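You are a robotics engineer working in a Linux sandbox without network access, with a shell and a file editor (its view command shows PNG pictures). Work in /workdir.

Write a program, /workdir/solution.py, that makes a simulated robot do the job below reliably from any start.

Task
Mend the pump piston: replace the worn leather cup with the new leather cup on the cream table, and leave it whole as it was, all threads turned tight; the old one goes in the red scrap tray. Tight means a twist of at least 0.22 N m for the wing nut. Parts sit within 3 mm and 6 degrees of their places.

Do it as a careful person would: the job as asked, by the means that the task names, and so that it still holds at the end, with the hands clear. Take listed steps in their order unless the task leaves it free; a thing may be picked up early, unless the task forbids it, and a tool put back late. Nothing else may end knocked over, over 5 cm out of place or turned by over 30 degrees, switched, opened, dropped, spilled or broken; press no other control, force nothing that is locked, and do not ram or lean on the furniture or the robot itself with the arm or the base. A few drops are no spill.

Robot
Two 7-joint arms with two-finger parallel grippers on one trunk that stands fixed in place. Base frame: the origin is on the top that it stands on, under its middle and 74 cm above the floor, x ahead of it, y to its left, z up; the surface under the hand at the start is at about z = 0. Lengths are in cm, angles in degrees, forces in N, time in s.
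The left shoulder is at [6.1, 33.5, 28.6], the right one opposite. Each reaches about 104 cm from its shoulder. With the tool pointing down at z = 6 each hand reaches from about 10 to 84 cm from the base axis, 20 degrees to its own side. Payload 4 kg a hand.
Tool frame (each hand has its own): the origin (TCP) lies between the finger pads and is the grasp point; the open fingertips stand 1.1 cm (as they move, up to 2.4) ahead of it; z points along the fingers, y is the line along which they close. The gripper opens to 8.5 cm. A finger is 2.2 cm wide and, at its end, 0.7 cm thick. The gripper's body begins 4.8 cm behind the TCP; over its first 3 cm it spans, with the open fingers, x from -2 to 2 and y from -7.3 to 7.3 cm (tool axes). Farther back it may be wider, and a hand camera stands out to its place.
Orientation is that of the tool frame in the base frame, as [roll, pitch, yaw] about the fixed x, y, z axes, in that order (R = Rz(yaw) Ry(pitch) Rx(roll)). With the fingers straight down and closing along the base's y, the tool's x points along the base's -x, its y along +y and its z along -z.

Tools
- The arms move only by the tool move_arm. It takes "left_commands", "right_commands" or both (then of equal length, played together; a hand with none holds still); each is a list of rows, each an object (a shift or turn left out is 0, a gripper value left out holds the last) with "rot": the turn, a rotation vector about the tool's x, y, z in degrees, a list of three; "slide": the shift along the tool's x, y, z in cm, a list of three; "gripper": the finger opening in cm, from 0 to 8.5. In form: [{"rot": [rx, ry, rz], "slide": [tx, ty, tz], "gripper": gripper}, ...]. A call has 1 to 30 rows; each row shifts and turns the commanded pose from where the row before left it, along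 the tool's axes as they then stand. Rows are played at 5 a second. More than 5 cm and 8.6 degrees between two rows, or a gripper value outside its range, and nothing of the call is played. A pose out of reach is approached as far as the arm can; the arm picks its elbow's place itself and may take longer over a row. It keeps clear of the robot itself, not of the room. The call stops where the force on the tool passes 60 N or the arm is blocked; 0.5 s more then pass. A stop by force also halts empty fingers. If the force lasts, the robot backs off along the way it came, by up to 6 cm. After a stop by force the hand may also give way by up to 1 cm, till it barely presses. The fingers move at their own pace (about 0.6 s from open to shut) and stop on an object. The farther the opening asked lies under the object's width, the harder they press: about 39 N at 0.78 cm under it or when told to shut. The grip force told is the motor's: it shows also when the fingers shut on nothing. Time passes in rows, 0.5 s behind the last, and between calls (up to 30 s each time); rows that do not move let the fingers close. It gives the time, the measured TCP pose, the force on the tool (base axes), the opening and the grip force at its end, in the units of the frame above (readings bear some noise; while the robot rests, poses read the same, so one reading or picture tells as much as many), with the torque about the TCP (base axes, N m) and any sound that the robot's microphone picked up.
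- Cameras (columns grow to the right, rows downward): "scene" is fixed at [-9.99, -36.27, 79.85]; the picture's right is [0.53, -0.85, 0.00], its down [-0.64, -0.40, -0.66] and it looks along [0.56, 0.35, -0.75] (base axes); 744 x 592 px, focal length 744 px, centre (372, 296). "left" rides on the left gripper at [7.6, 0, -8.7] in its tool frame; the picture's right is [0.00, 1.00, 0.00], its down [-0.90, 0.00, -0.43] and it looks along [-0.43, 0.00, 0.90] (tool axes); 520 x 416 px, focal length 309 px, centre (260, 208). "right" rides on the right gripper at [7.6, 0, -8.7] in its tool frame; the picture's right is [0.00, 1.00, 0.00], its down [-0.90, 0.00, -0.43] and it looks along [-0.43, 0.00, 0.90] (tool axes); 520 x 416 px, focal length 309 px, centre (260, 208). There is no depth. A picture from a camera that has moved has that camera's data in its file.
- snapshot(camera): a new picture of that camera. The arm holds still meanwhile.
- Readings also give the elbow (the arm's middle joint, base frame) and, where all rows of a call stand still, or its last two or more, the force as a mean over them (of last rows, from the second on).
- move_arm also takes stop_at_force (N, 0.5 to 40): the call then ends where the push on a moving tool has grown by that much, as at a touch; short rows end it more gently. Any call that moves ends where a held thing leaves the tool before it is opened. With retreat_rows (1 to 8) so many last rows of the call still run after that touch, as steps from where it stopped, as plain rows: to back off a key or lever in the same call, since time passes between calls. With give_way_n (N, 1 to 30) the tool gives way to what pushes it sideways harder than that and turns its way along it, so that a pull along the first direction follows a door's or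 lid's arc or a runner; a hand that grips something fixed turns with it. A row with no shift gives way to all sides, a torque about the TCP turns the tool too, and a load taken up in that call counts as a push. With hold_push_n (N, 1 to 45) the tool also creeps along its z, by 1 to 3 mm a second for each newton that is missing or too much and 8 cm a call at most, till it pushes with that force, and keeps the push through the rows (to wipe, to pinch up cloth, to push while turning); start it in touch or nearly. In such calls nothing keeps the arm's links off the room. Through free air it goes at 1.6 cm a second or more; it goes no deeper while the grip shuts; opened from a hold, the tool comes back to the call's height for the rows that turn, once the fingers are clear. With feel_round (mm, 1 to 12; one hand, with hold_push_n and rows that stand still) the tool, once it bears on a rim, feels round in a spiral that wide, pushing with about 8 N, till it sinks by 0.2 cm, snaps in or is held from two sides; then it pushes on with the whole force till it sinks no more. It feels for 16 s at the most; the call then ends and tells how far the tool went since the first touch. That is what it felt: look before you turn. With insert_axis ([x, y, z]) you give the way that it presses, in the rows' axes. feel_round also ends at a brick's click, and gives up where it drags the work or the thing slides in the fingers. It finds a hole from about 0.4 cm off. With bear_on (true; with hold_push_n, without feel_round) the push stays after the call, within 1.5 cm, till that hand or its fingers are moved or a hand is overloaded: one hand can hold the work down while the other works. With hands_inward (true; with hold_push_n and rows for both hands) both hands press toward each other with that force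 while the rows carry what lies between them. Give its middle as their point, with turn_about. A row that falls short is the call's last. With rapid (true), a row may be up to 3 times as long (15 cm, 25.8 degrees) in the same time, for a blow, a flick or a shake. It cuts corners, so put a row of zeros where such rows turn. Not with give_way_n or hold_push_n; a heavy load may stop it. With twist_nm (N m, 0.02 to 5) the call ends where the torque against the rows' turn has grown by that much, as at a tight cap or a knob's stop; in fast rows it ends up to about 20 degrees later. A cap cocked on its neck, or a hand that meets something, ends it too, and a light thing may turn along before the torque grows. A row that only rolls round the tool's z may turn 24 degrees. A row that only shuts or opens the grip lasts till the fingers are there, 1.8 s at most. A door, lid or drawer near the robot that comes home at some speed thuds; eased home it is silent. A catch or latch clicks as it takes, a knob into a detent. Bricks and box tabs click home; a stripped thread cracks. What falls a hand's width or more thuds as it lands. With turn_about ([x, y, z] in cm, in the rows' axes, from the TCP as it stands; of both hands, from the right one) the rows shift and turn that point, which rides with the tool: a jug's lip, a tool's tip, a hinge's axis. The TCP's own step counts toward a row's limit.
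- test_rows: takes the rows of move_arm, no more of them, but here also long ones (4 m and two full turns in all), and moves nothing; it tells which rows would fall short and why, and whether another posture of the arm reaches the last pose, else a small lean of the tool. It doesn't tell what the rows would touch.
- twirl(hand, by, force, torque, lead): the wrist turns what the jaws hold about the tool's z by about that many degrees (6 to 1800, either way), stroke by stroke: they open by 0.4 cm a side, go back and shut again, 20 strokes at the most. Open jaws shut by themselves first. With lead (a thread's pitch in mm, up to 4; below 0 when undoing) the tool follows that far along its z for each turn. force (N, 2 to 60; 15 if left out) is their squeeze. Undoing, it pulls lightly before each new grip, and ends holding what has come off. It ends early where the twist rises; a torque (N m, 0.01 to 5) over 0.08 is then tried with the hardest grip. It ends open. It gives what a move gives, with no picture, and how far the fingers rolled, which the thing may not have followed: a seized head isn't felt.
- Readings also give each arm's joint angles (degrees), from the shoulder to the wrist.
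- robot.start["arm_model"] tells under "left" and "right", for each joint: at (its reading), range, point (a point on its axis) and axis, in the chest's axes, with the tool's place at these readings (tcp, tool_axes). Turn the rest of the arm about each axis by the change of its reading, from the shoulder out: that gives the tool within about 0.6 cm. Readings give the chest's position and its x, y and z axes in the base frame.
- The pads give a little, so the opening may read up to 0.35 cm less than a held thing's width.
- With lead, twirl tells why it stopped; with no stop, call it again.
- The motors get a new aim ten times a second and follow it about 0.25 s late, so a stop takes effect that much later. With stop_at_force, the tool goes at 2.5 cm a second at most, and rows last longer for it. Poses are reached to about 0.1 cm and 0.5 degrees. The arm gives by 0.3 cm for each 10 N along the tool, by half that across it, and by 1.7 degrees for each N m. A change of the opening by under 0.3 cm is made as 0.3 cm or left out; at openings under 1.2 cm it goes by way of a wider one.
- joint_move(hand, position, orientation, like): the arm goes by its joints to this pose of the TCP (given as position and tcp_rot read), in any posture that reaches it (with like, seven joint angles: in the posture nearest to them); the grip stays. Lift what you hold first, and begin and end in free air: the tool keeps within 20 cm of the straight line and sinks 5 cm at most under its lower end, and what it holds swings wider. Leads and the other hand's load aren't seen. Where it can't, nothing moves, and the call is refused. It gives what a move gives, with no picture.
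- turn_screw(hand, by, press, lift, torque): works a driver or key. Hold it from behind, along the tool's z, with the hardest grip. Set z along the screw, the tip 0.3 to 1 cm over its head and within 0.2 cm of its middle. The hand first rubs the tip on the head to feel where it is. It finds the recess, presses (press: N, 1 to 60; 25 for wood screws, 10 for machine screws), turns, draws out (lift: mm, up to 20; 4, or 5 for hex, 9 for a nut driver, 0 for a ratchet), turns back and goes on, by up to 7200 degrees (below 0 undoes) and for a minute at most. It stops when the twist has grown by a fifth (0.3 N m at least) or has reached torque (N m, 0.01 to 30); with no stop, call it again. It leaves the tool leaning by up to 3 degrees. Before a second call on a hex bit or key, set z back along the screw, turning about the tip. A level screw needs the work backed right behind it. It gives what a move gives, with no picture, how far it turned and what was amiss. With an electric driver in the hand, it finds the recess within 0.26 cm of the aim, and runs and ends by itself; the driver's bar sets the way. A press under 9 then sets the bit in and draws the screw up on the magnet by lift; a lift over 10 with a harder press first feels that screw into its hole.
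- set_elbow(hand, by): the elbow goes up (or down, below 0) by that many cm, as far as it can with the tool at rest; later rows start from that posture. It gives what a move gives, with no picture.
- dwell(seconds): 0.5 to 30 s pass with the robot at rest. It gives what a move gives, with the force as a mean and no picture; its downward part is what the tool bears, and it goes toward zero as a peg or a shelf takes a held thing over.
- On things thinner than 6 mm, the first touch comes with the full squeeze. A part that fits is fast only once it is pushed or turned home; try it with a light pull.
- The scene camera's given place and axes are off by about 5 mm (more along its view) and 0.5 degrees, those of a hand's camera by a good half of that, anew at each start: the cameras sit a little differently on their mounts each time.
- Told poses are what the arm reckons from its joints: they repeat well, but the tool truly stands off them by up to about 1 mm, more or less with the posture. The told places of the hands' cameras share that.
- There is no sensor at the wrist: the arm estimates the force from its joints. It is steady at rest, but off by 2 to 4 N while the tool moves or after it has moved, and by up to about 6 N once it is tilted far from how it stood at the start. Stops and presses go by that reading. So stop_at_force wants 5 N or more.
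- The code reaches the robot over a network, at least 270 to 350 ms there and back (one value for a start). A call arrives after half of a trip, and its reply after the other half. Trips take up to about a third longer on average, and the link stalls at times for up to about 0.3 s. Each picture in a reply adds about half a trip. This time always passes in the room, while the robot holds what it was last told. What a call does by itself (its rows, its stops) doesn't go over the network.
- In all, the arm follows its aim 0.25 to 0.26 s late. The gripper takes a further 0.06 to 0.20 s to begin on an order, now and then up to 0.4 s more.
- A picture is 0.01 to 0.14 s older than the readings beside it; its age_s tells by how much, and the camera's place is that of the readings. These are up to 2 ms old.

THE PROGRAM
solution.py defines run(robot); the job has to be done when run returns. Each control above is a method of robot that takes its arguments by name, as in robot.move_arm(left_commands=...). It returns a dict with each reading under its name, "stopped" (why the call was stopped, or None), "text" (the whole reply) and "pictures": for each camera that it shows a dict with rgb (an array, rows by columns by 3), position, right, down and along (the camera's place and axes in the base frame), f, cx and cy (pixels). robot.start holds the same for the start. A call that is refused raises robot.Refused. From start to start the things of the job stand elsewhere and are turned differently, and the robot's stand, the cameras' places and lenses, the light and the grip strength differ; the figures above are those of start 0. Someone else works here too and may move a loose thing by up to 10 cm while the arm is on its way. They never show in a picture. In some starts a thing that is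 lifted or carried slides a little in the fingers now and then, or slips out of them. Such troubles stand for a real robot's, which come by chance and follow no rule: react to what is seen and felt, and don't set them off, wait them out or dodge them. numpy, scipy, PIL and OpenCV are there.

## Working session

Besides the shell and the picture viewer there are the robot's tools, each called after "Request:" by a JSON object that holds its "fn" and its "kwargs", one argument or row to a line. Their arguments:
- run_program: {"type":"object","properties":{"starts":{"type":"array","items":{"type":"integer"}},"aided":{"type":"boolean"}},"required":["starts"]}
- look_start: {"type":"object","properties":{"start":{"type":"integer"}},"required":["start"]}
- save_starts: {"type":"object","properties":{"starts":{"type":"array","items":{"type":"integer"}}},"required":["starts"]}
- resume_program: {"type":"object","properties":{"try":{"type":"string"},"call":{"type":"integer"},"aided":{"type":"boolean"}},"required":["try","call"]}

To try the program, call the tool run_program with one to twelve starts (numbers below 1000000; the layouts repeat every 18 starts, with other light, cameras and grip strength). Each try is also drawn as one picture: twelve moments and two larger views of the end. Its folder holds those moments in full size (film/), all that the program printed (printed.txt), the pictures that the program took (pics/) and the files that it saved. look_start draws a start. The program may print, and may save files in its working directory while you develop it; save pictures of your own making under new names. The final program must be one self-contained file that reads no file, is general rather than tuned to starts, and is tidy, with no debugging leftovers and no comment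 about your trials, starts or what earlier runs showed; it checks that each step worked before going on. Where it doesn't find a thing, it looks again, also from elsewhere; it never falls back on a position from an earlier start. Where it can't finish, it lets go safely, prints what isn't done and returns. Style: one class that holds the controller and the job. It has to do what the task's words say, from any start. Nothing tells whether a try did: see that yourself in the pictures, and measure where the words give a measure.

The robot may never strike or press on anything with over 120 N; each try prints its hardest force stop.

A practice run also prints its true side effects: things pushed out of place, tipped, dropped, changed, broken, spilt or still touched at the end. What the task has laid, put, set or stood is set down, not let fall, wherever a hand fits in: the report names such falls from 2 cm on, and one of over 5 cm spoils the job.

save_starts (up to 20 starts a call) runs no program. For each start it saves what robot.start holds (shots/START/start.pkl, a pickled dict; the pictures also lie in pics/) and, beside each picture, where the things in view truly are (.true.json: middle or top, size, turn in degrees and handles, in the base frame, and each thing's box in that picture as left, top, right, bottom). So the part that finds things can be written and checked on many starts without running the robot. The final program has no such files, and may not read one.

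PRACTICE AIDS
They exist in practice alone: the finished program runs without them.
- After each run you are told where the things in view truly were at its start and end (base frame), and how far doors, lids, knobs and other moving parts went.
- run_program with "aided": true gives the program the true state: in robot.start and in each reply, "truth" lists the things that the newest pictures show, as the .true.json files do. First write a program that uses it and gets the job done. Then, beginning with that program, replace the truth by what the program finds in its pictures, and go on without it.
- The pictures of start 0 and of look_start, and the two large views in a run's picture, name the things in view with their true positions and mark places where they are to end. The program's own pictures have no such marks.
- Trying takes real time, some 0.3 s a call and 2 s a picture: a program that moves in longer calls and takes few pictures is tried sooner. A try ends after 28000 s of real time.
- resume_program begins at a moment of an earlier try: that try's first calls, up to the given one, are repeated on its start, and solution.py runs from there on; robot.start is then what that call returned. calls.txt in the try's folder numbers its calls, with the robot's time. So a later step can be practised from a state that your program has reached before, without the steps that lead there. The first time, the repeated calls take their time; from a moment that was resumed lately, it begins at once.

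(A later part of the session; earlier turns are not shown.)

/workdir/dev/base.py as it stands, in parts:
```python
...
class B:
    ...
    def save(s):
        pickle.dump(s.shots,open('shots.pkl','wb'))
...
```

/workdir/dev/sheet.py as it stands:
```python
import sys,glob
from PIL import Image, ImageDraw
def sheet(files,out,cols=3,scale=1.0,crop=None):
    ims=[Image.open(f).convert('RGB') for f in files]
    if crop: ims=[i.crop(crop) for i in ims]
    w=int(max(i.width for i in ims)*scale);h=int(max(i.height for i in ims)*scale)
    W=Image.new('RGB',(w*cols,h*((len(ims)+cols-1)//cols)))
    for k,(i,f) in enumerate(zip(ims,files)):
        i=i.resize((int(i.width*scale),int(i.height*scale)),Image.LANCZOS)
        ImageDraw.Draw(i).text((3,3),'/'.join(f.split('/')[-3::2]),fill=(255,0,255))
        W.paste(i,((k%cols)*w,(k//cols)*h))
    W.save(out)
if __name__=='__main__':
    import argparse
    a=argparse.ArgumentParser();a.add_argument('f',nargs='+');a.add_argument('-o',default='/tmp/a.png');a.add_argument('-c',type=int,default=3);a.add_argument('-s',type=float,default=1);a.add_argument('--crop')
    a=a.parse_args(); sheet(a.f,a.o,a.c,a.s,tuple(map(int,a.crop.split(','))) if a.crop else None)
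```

View /tmp/a.png

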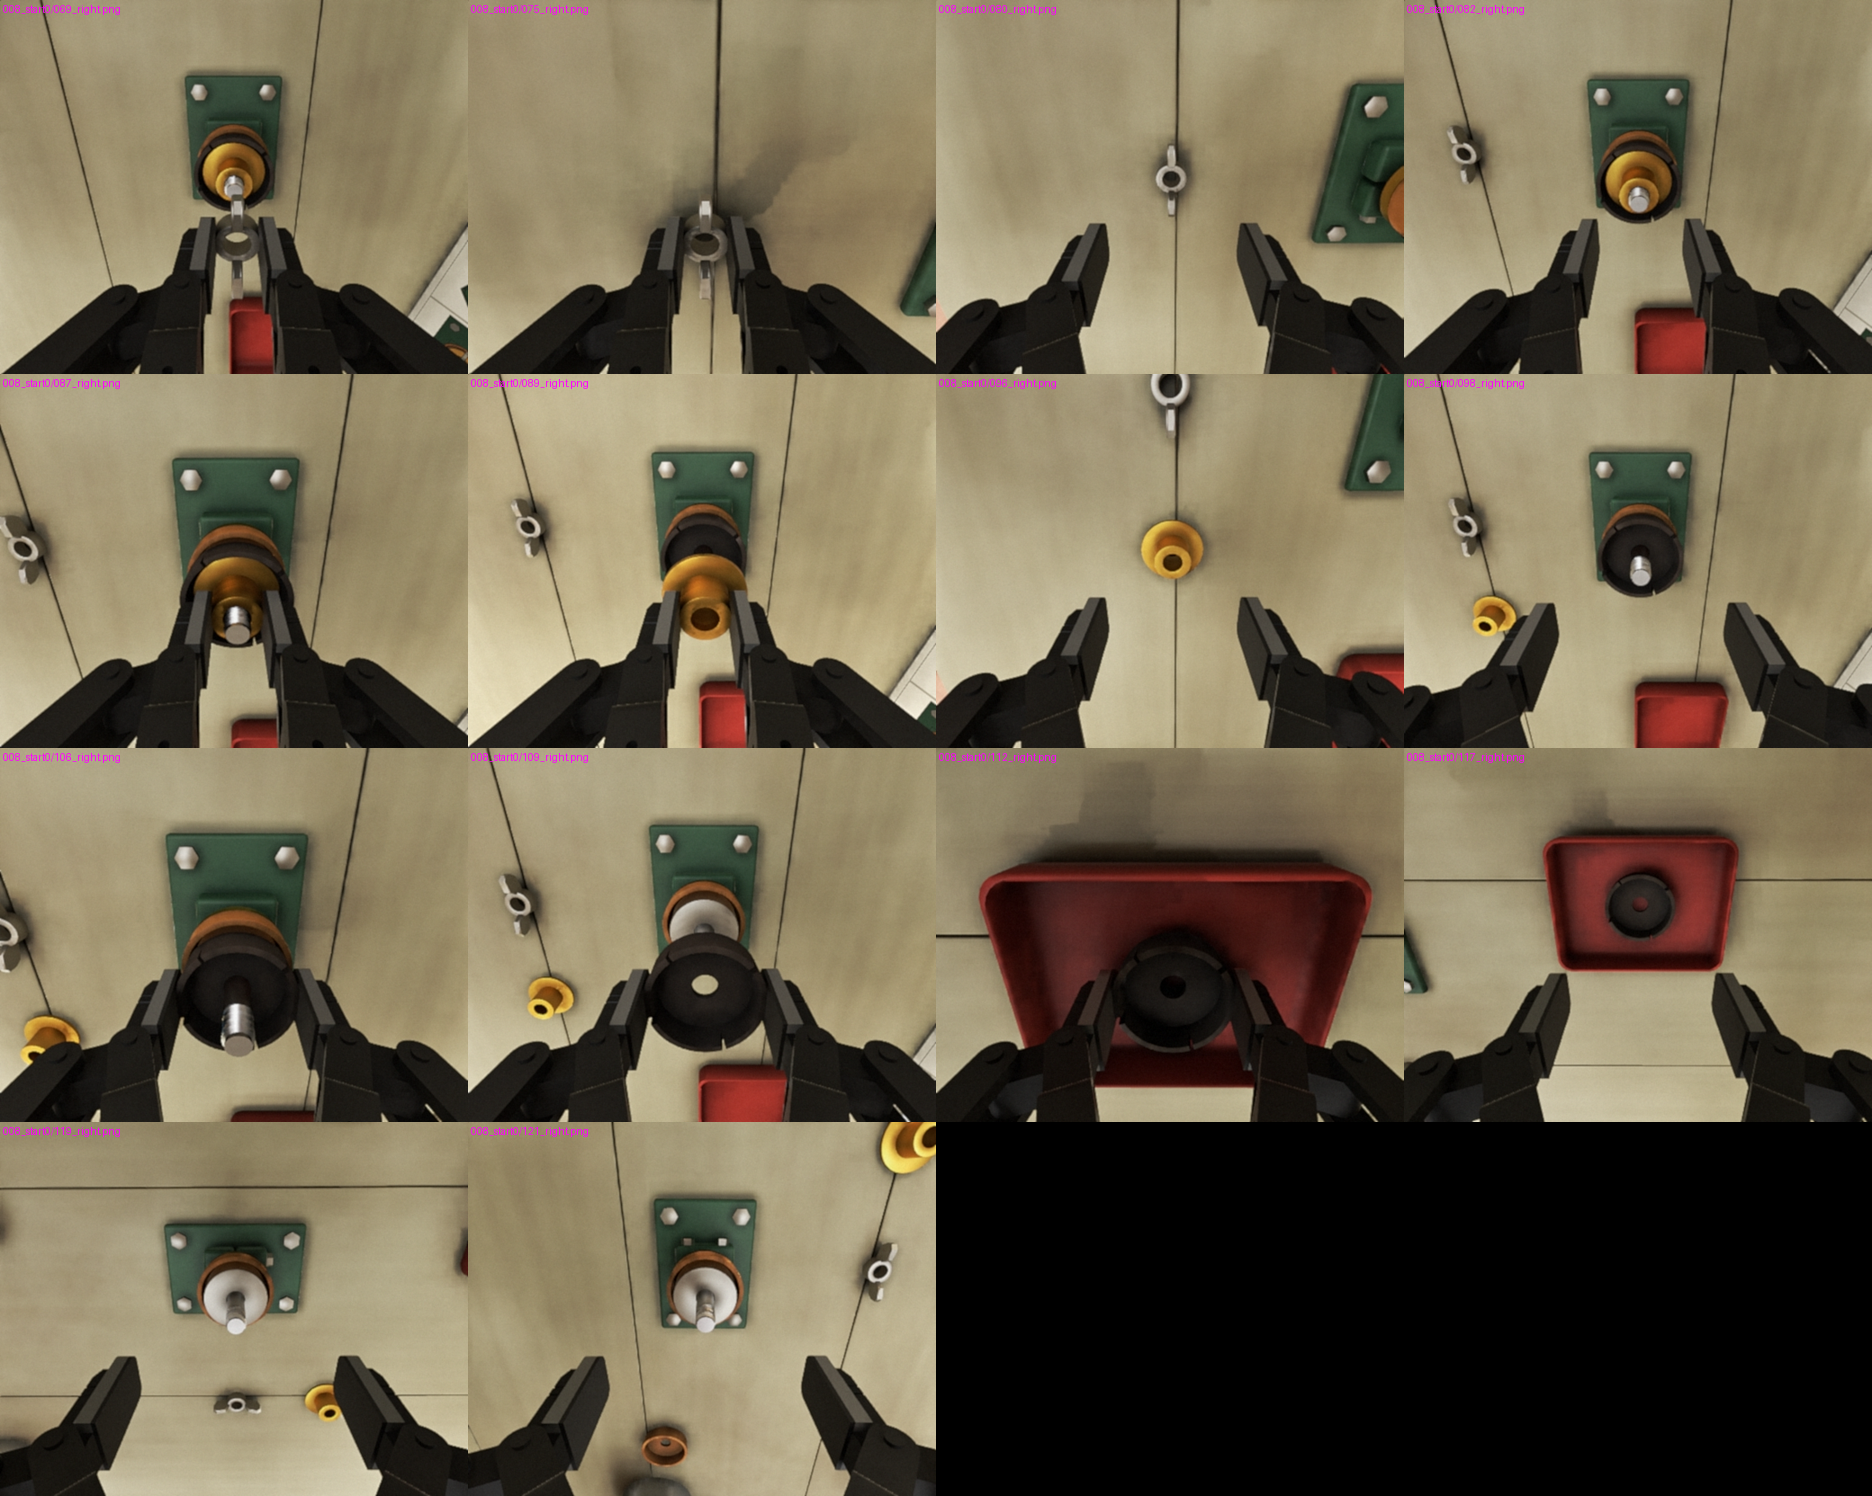

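View /tmp/b.png

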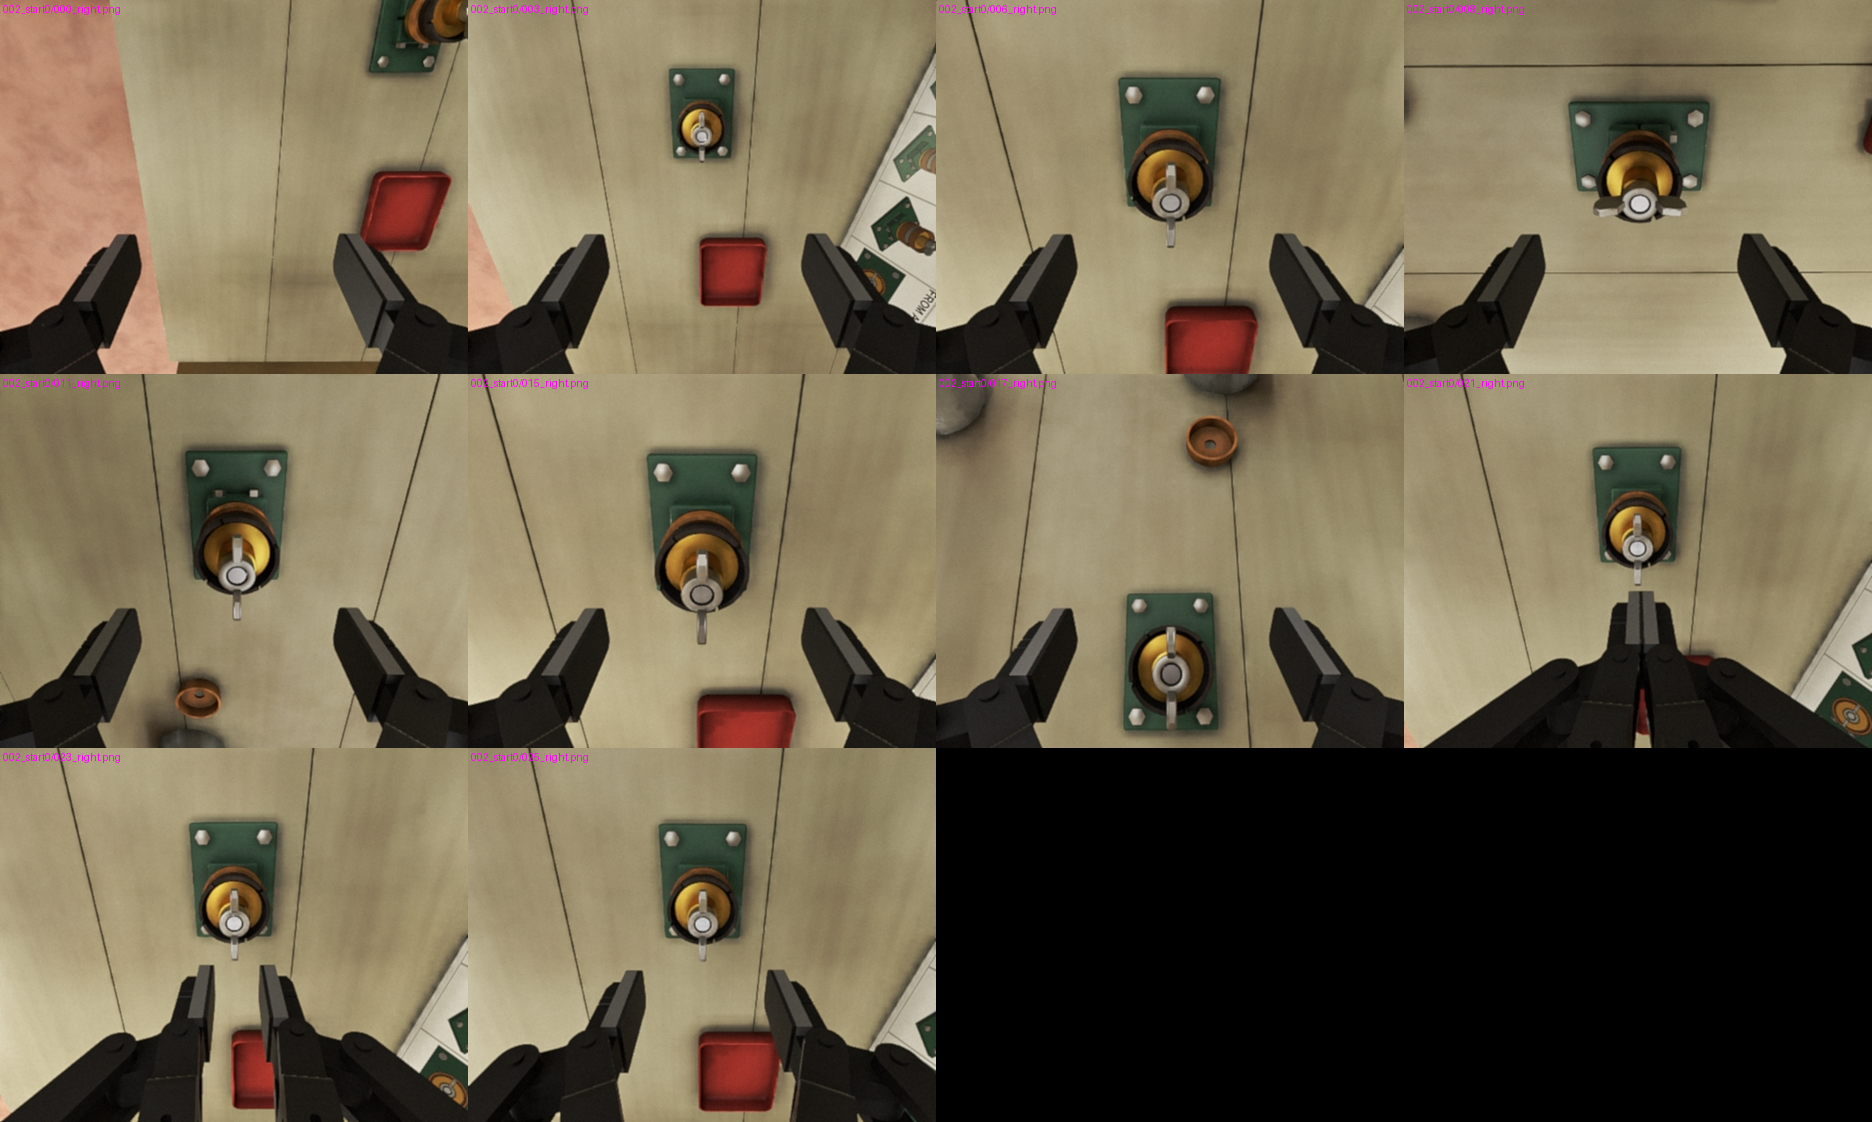

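View /tmp/c.png

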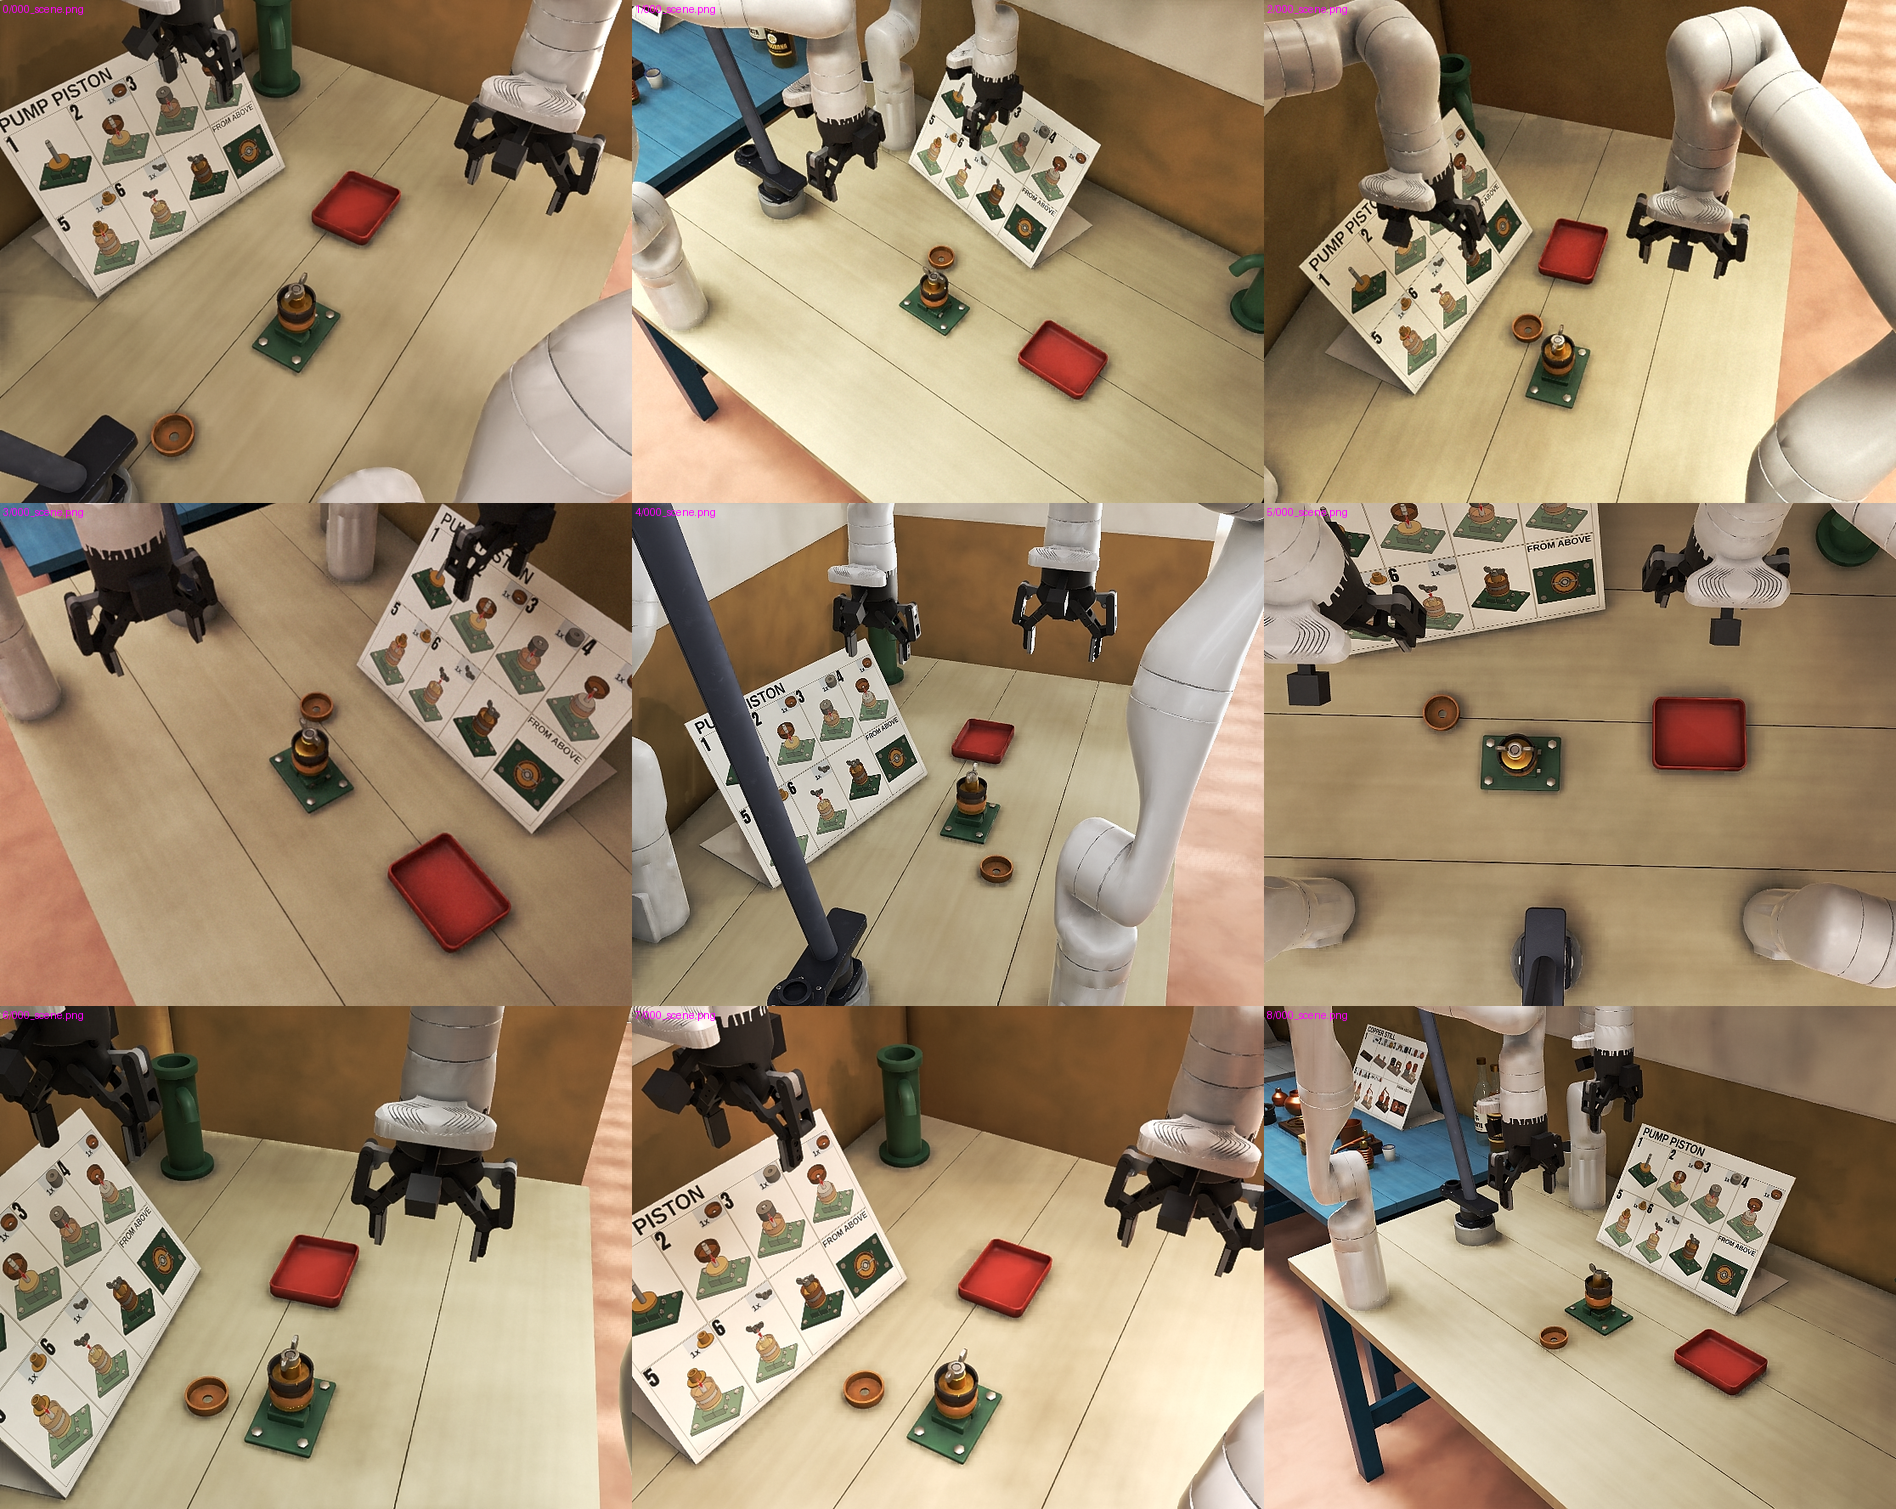

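```bash
cd /workdir; cat > /tmp/l.py <<'E'
import pickle,json,numpy as np
for s in range(18):
    st=pickle.load(open(f'shots/{s}/start.pkl','rb'))
    T=json.load(open(f'shots/{s}/pics/000_scene.true.json'))['things']
    g=lambda n:[t for t in T if t['name']==n]
    nut=g('wing nut')[0]; c=np.array(nut['centre'][:2]); y=np.radians(nut['yaw']); R=np.array([[np.cos(y),-np.sin(y)],[np.sin(y),np.cos(y)]])
    pf=lambda p:np.round(R.T@(np.array(p[:2])-c),1)
    cup=[t for t in g('leather cup') if t['centre'][2]<2]
    lf=g('leaflet')
    print(s,'P',c,nut['yaw'],'cup',cup[0]['centre'][:2],pf(cup[0]['centre']),'leaf',[(pf(l['centre']).tolist(),l['yaw']-nut['yaw']) for l in lf],'L',st['left_position'],st['left_tcp_rot'][2],'Lel',st['left_elbow'],'R',st['right_position'],st['right_tcp_rot'][2], 'Lsh',pf([6.1,33.5]))
print(st.keys()); print(json.dumps(st['arm_model']['left'])[:1500])
E
python /tmp/l.py; python dev/sheet.py shots/{9,10,11,12,13,14,15,16,17}/pics/000_scene.png -c 3 -s 0.85 -o /tmp/c.png
```

```text
0 P [35.  -6.5] 0.0 cup [12.2, -1.9] [-22.8   4.6] leaf [([11.0, 35.3], -10.0)] L [43.72, 14.55, 31.07] 180.0 Lel [18.3, 31.79, 68.78] R [46.27, -28.46, 31.47] 179.9 Lsh [-28.9  40. ]
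1 P [45.  -1.5] 0.0 cup [38.5, 9.1] [-6.5 10.6] leaf [([-8.4, 33.9], -12.0)] L [41.22, 20.51, 29.52] 180.0 Lel [14.32, 33.81, 69.8] R [36.07, -10.8, 38.62] 179.9 Lsh [-38.9  35. ]
2 P [40.  -6.5] 0.0 cup [47.1, 1.5] [7.1 8. ] leaf [([11.5, 27.9], -10.0)] L [36.43, 9.44, 33.66] 180.0 Lel [13.81, 30.6, 69.91] R [39.28, -23.93, 37.13] 179.9 Lsh [-33.9  40. ]
3 P [45.  -1.5] 0.0 cup [34.4, 6.4] [-10.6   7.9] leaf [([5.2, 30.0], 3.0)] L [48.83, 23.82, 29.43] -179.8 Lel [23.41, 41.4, 65.99] R [42.02, -18.78, 34.24] -180.0 Lsh [-38.9  35. ]
4 P [45.  -6.5] 0.0 cup [32.7, -14.6] [-12.3  -8.1] leaf [([-5.0, 28.4], -18.0)] L [44.77, 10.54, 31.86] -180.0 Lel [20.69, 30.09, 67.89] R [41.09, -20.73, 38.42] 179.9 Lsh [-38.9  40. ]
5 P [28.5  5. ] -90.0 cup [35.9, 17.5] [-12.5   7.4] leaf [([-10.1, 30.3], 12.0)] L [33.23, 17.65, 39.69] 179.9 Lel [6.19, 33.51, 70.71] R [42.49, -17.58, 30.58] -180.0 Lsh [-28.5 -22.4]
6 P [40.  -6.5] 0.0 cup [38.8, 4.5] [-1.2 11. ] leaf [([1.4, 31.2], 4.0)] L [35.93, 11.08, 37.97] -180.0 Lel [12.32, 31.8, 70.18] R [41.2, -20.49, 29.49] 180.0 Lsh [-33.9  40. ]
7 P [40.  -6.5] 0.0 cup [37.7, 6.5] [-2.3 13. ] leaf [([0.4, 31.9], -8.0)] L [34.9, 14.03, 39.19] 180.0 Lel [9.59, 32.7, 70.51] R [47.3, -26.77, 32.63] 179.9 Lsh [-33.9  40. ]
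8 P [45.  -1.5] 0.0 cup [45.0, -13.8] [  0.  -12.3] leaf [([-1.0, 29.9], -2.0)] L [35.89, 11.11, 36.2] 179.7 Lel [12.5, 31.89, 70.19] R [42.87, -16.46, 32.07] 180.0 Lsh [-38.9  35. ]
9 P [40.  -6.5] 0.0 cup [32.7, 2.0] [-7.3  8.5] leaf [([6.2, 32.9], 9.0)] L [35.08, 13.54, 39.55] -180.0 Lel [10.1, 32.7, 70.51] R [45.95, -29.06, 30.83] -180.0 Lsh [-33.9  40. ]
10 P [28.5  5. ] -90.0 cup [24.9, 23.0] [-18.   -3.6] leaf [([-7.8, 30.3], -9.0)] L [40.08, 22.54, 37.49] 179.9 Lel [18.81, 45.59, 66.6] R [36.36, -9.54, 34.24] 179.9 Lsh [-28.5 -22.4]
11 P [ 30.8 -18.7] -45.0 cup [40.1, -12.5] [ 2.2 11. ] leaf [([-6.1, 35.9], -10.0)] L [45.08, -8.94, 31.64] 180.0 Lel [24.3, 14.69, 61.7] R [40.3, -55.76, 34.54] 180.0 Lsh [-54.4  19.4]
12 P [ 27.2 -22.3] -45.0 cup [12.8, 4.9] [-29.4   9.1] leaf [([8.2, 26.3], 9.0)] L [45.96, -0.63, 37.87] 179.9 Lel [22.1, 19.61, 65.0] R [42.01, -62.44, 31.96] -180.0 Lsh [-54.4  24.5]
13 P [28.5  5. ] -90.0 cup [32.2, 18.9] [-13.9   3.7] leaf [([-9.3, 27.7], 15.0)] L [33.7, 16.68, 38.61] 180.0 Lel [7.0, 33.19, 70.69] R [42.61, -17.28, 33.34] -180.0 Lsh [-28.5 -22.4]
14 P [45.  -1.5] 0.0 cup [34.0, -2.1] [-11.   -0.6] leaf [([-6.2, 35.1], -13.0)] L [42.2, 18.39, 31.74] 179.9 Lel [16.99, 36.22, 69.08] R [49.21, -23.04, 31.26] 180.0 Lsh [-38.9  35. ]
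15 P [45.  -1.5] 0.0 cup [31.1, -5.0] [-13.9  -3.5] leaf [([11.0, 30.3], 1.0)] L [42.33, 17.92, 36.09] 180.0 Lel [15.2, 33.6, 69.59] R [41.64, -19.52, 38.59] -180.0 Lsh [-38.9  35. ]
16 P [40.  -1.5] 0.0 cup [24.2, -4.5] [-15.8  -3. ] leaf [([-5.0, 33.8], -9.0)] L [35.23, 13.13, 38.11] -180.0 Lel [10.38, 32.4, 70.4] R [48.06, -25.34, 29.58] -179.9 Lsh [-33.9  35. ]
17 P [ 30.8 -25.8] -45.0 cup [16.4, -14.8] [-18.   -2.4] leaf [([-2.7, 33.5], -12.0)] L [45.38, -7.31, 39.23] -180.0 Lel [24.28, 14.4, 61.61] R [40.97, -63.13, 31.34] 180.0 Lsh [-59.4  24.5]
dict_keys(['stopped', 'text', 'time', 'left_position', 'left_tcp_rot', 'left_wrist_force', 'left_moment', 'left_finger_gap', 'left_gripper_force', 'left_joint angles', 'left_elbow', 'right_position', 'right_tcp_rot', 'right_wrist_force', 'right_moment', 'right_finger_gap', 'right_gripper_force', 'right_joint angles', 'right_elbow', 'chest position', 'chest axes', 'pictures', 'arm_model'])
{"at": [46.57, 38.32, 3.17, 35.74, -2.04, 105.98, 135.39], "range": [[-175.0, 175.0], [-126.0, 126.0], [-175.0, 175.0], [2.0, 145.0], [-175.0, 175.0], [-117.0, 117.0], [-175.0, 175.0]], "point": [[6.0, 33.0, -12.83], [6.39, 33.37, 0.0], [15.82, 24.34, 16.51], [24.35, 14.41, 32.99], [38.16, -0.13, 38.71], [45.4, -7.3, 41.62], [45.38, -7.31, 24.88]], "axis": [[0.0, 0.0, -1.0], [0.7262, 0.6875, 0.0], [0.4263, -0.4503, 0.7846], [0.6952, 0.718, 0.0343], [0.6841, -0.6755, 0.2752], [0.7026, 0.7116, 0.0001], [0.0, 0.0001, -1.0]], "slides": [false, false, false, false, false, false, false], "tcp": [45.38, -7.31, 10.67], "tool_axes": [[-1.0, 0.0004, 0.0], [0.0004, 1.0, 0.0001], [0.0, 0.0001, -1.0]]}
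```

View /tmp/c.png

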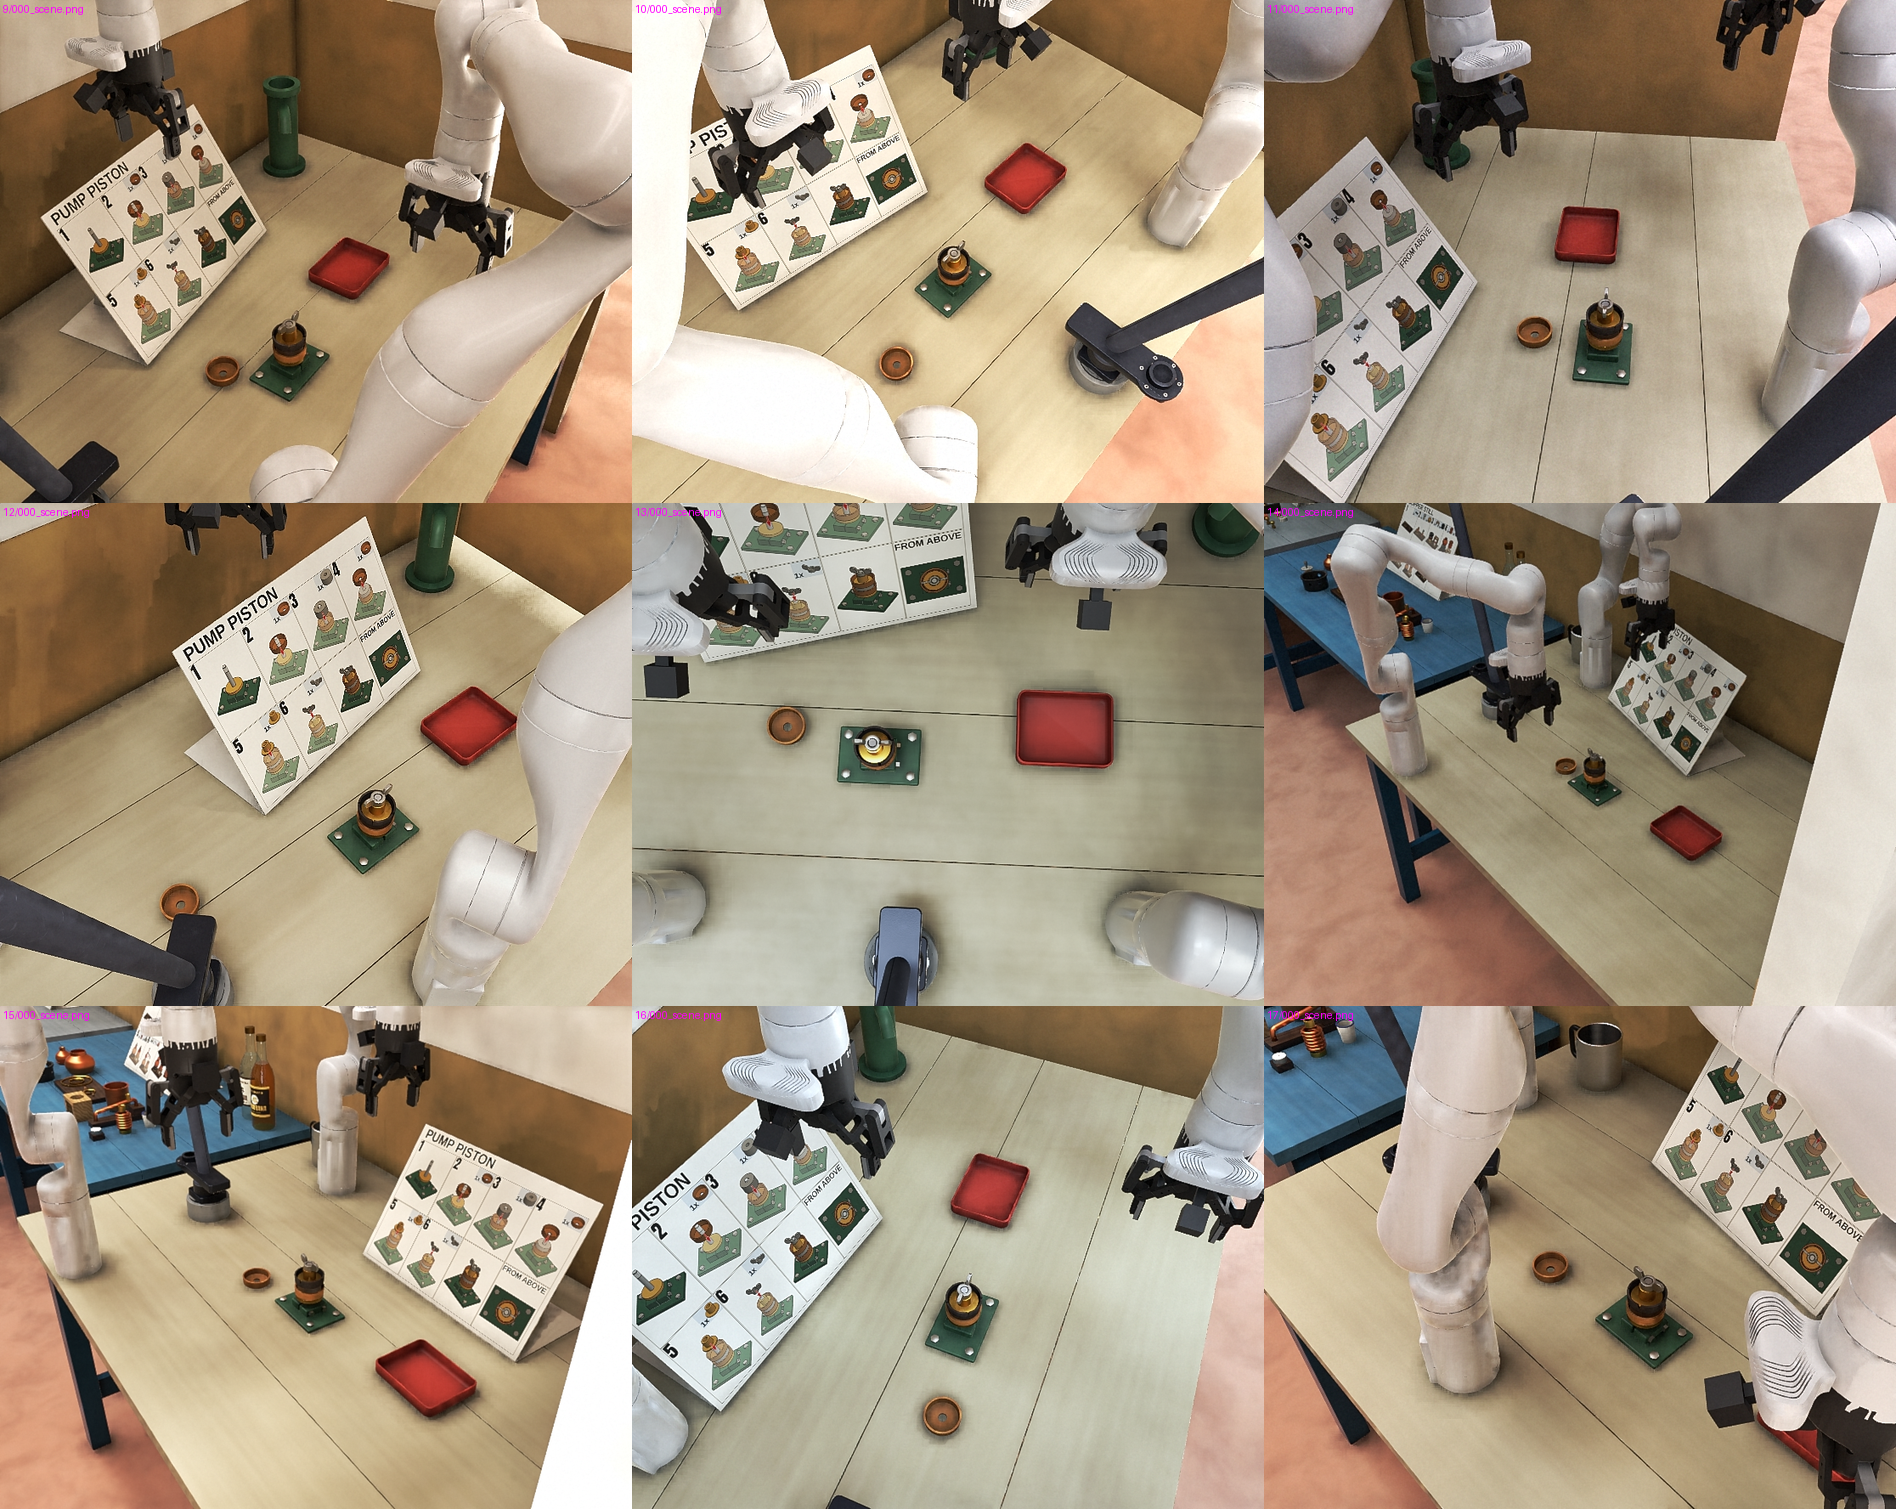

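```bash
cd /workdir; cat > dev/vis.py <<'E'
import json,numpy as np,cv2
from PIL import Image
def load(png):
    d=json.load(open(png[:-4]+'.json')); d['rgb']=np.array(Image.open(png).convert('RGB')); return d
def proj(d,P):
    q=np.asarray(P,float)-np.array(d['position']); z=q@np.array(d['along'])
    return np.stack([d['cx']+d['f']*(q@np.array(d['right']))/z,d['cy']+d['f']*(q@np.array(d['down']))/z],-1)
def ray(d,uv):
    uv=np.asarray(uv,float)
    return np.array(d['along'])+(uv[...,:1]-d['cx'])/d['f']*np.array(d['right'])+(uv[...,1:]-d['cy'])/d['f']*np.array(d['down'])
def onz(d,uv,z):
    r=ray(d,uv); p=np.array(d['position']); return p+r*((z-p[2])/r[...,2:])
def ortho(d,c,yaw,z,half,res,grid=None):
    hx,hy=half if hasattr(half,'__len__') else (half,half)
    x=np.arange(-hx,hx,res); y=np.arange(hy,-hy,-res); X,Y=np.meshgrid(x,y); a=np.radians(yaw)
    P=np.stack([c[0]+X*np.cos(a)-Y*np.sin(a),c[1]+X*np.sin(a)+Y*np.cos(a),X*0+z],-1)
    uv=proj(d,P).astype(np.float32)-0.5
    im=cv2.remap(d['rgb'],uv[...,0],uv[...,1],cv2.INTER_CUBIC)
    if grid:
        o=im.copy()
        for g in np.arange(-100,100,grid):
            col=(0,255,255) if abs(g)<1e-6 else (0,0,255)
            u=int(round((g+hx)/res)); v=int(round((hy-g)/res))
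            cv2.line(o,(u,0),(u,9999),col,1); cv2.line(o,(0,v),(9999,v),col,1)
        im=cv2.addWeighted(im,.6,o,.4,0)
    return im
E
cat > /tmp/o.py <<'E'
import sys; sys.path.insert(0,'dev')
from vis import *
ims=[]
for s in (0,1,8,10,12,17):
    d=load(f'shots/{s}/pics/000_scene.png'); T=json.load(open(f'shots/{s}/pics/000_scene.true.json'))['things']
    nut=[t for t in T if t['name']=='wing nut'][0]
    ims.append(ortho(d,nut['centre'],nut['yaw'],0,(75,65),0.25,10))
Image.fromarray(np.vstack([np.hstack(ims[:3]),np.hstack(ims[3:])])).save('/tmp/a.png')
ims=[]
for f in ('002_start0/pics/006','002_start0/pics/008','002_start0/pics/011','002_start0/pics/017','008_start0/pics/119','008_start0/pics/121'):
    d=load(f'runs/{f}_right.png'); ims.append(ortho(d,(35,-6.5),0,0.8,(8,7),0.027,1))
Image.fromarray(np.vstack([np.hstack(ims[:3]),np.hstack(ims[3:])])).save('/tmp/b.png')
E
python /tmp/o.py
```

```text
(no output)
```

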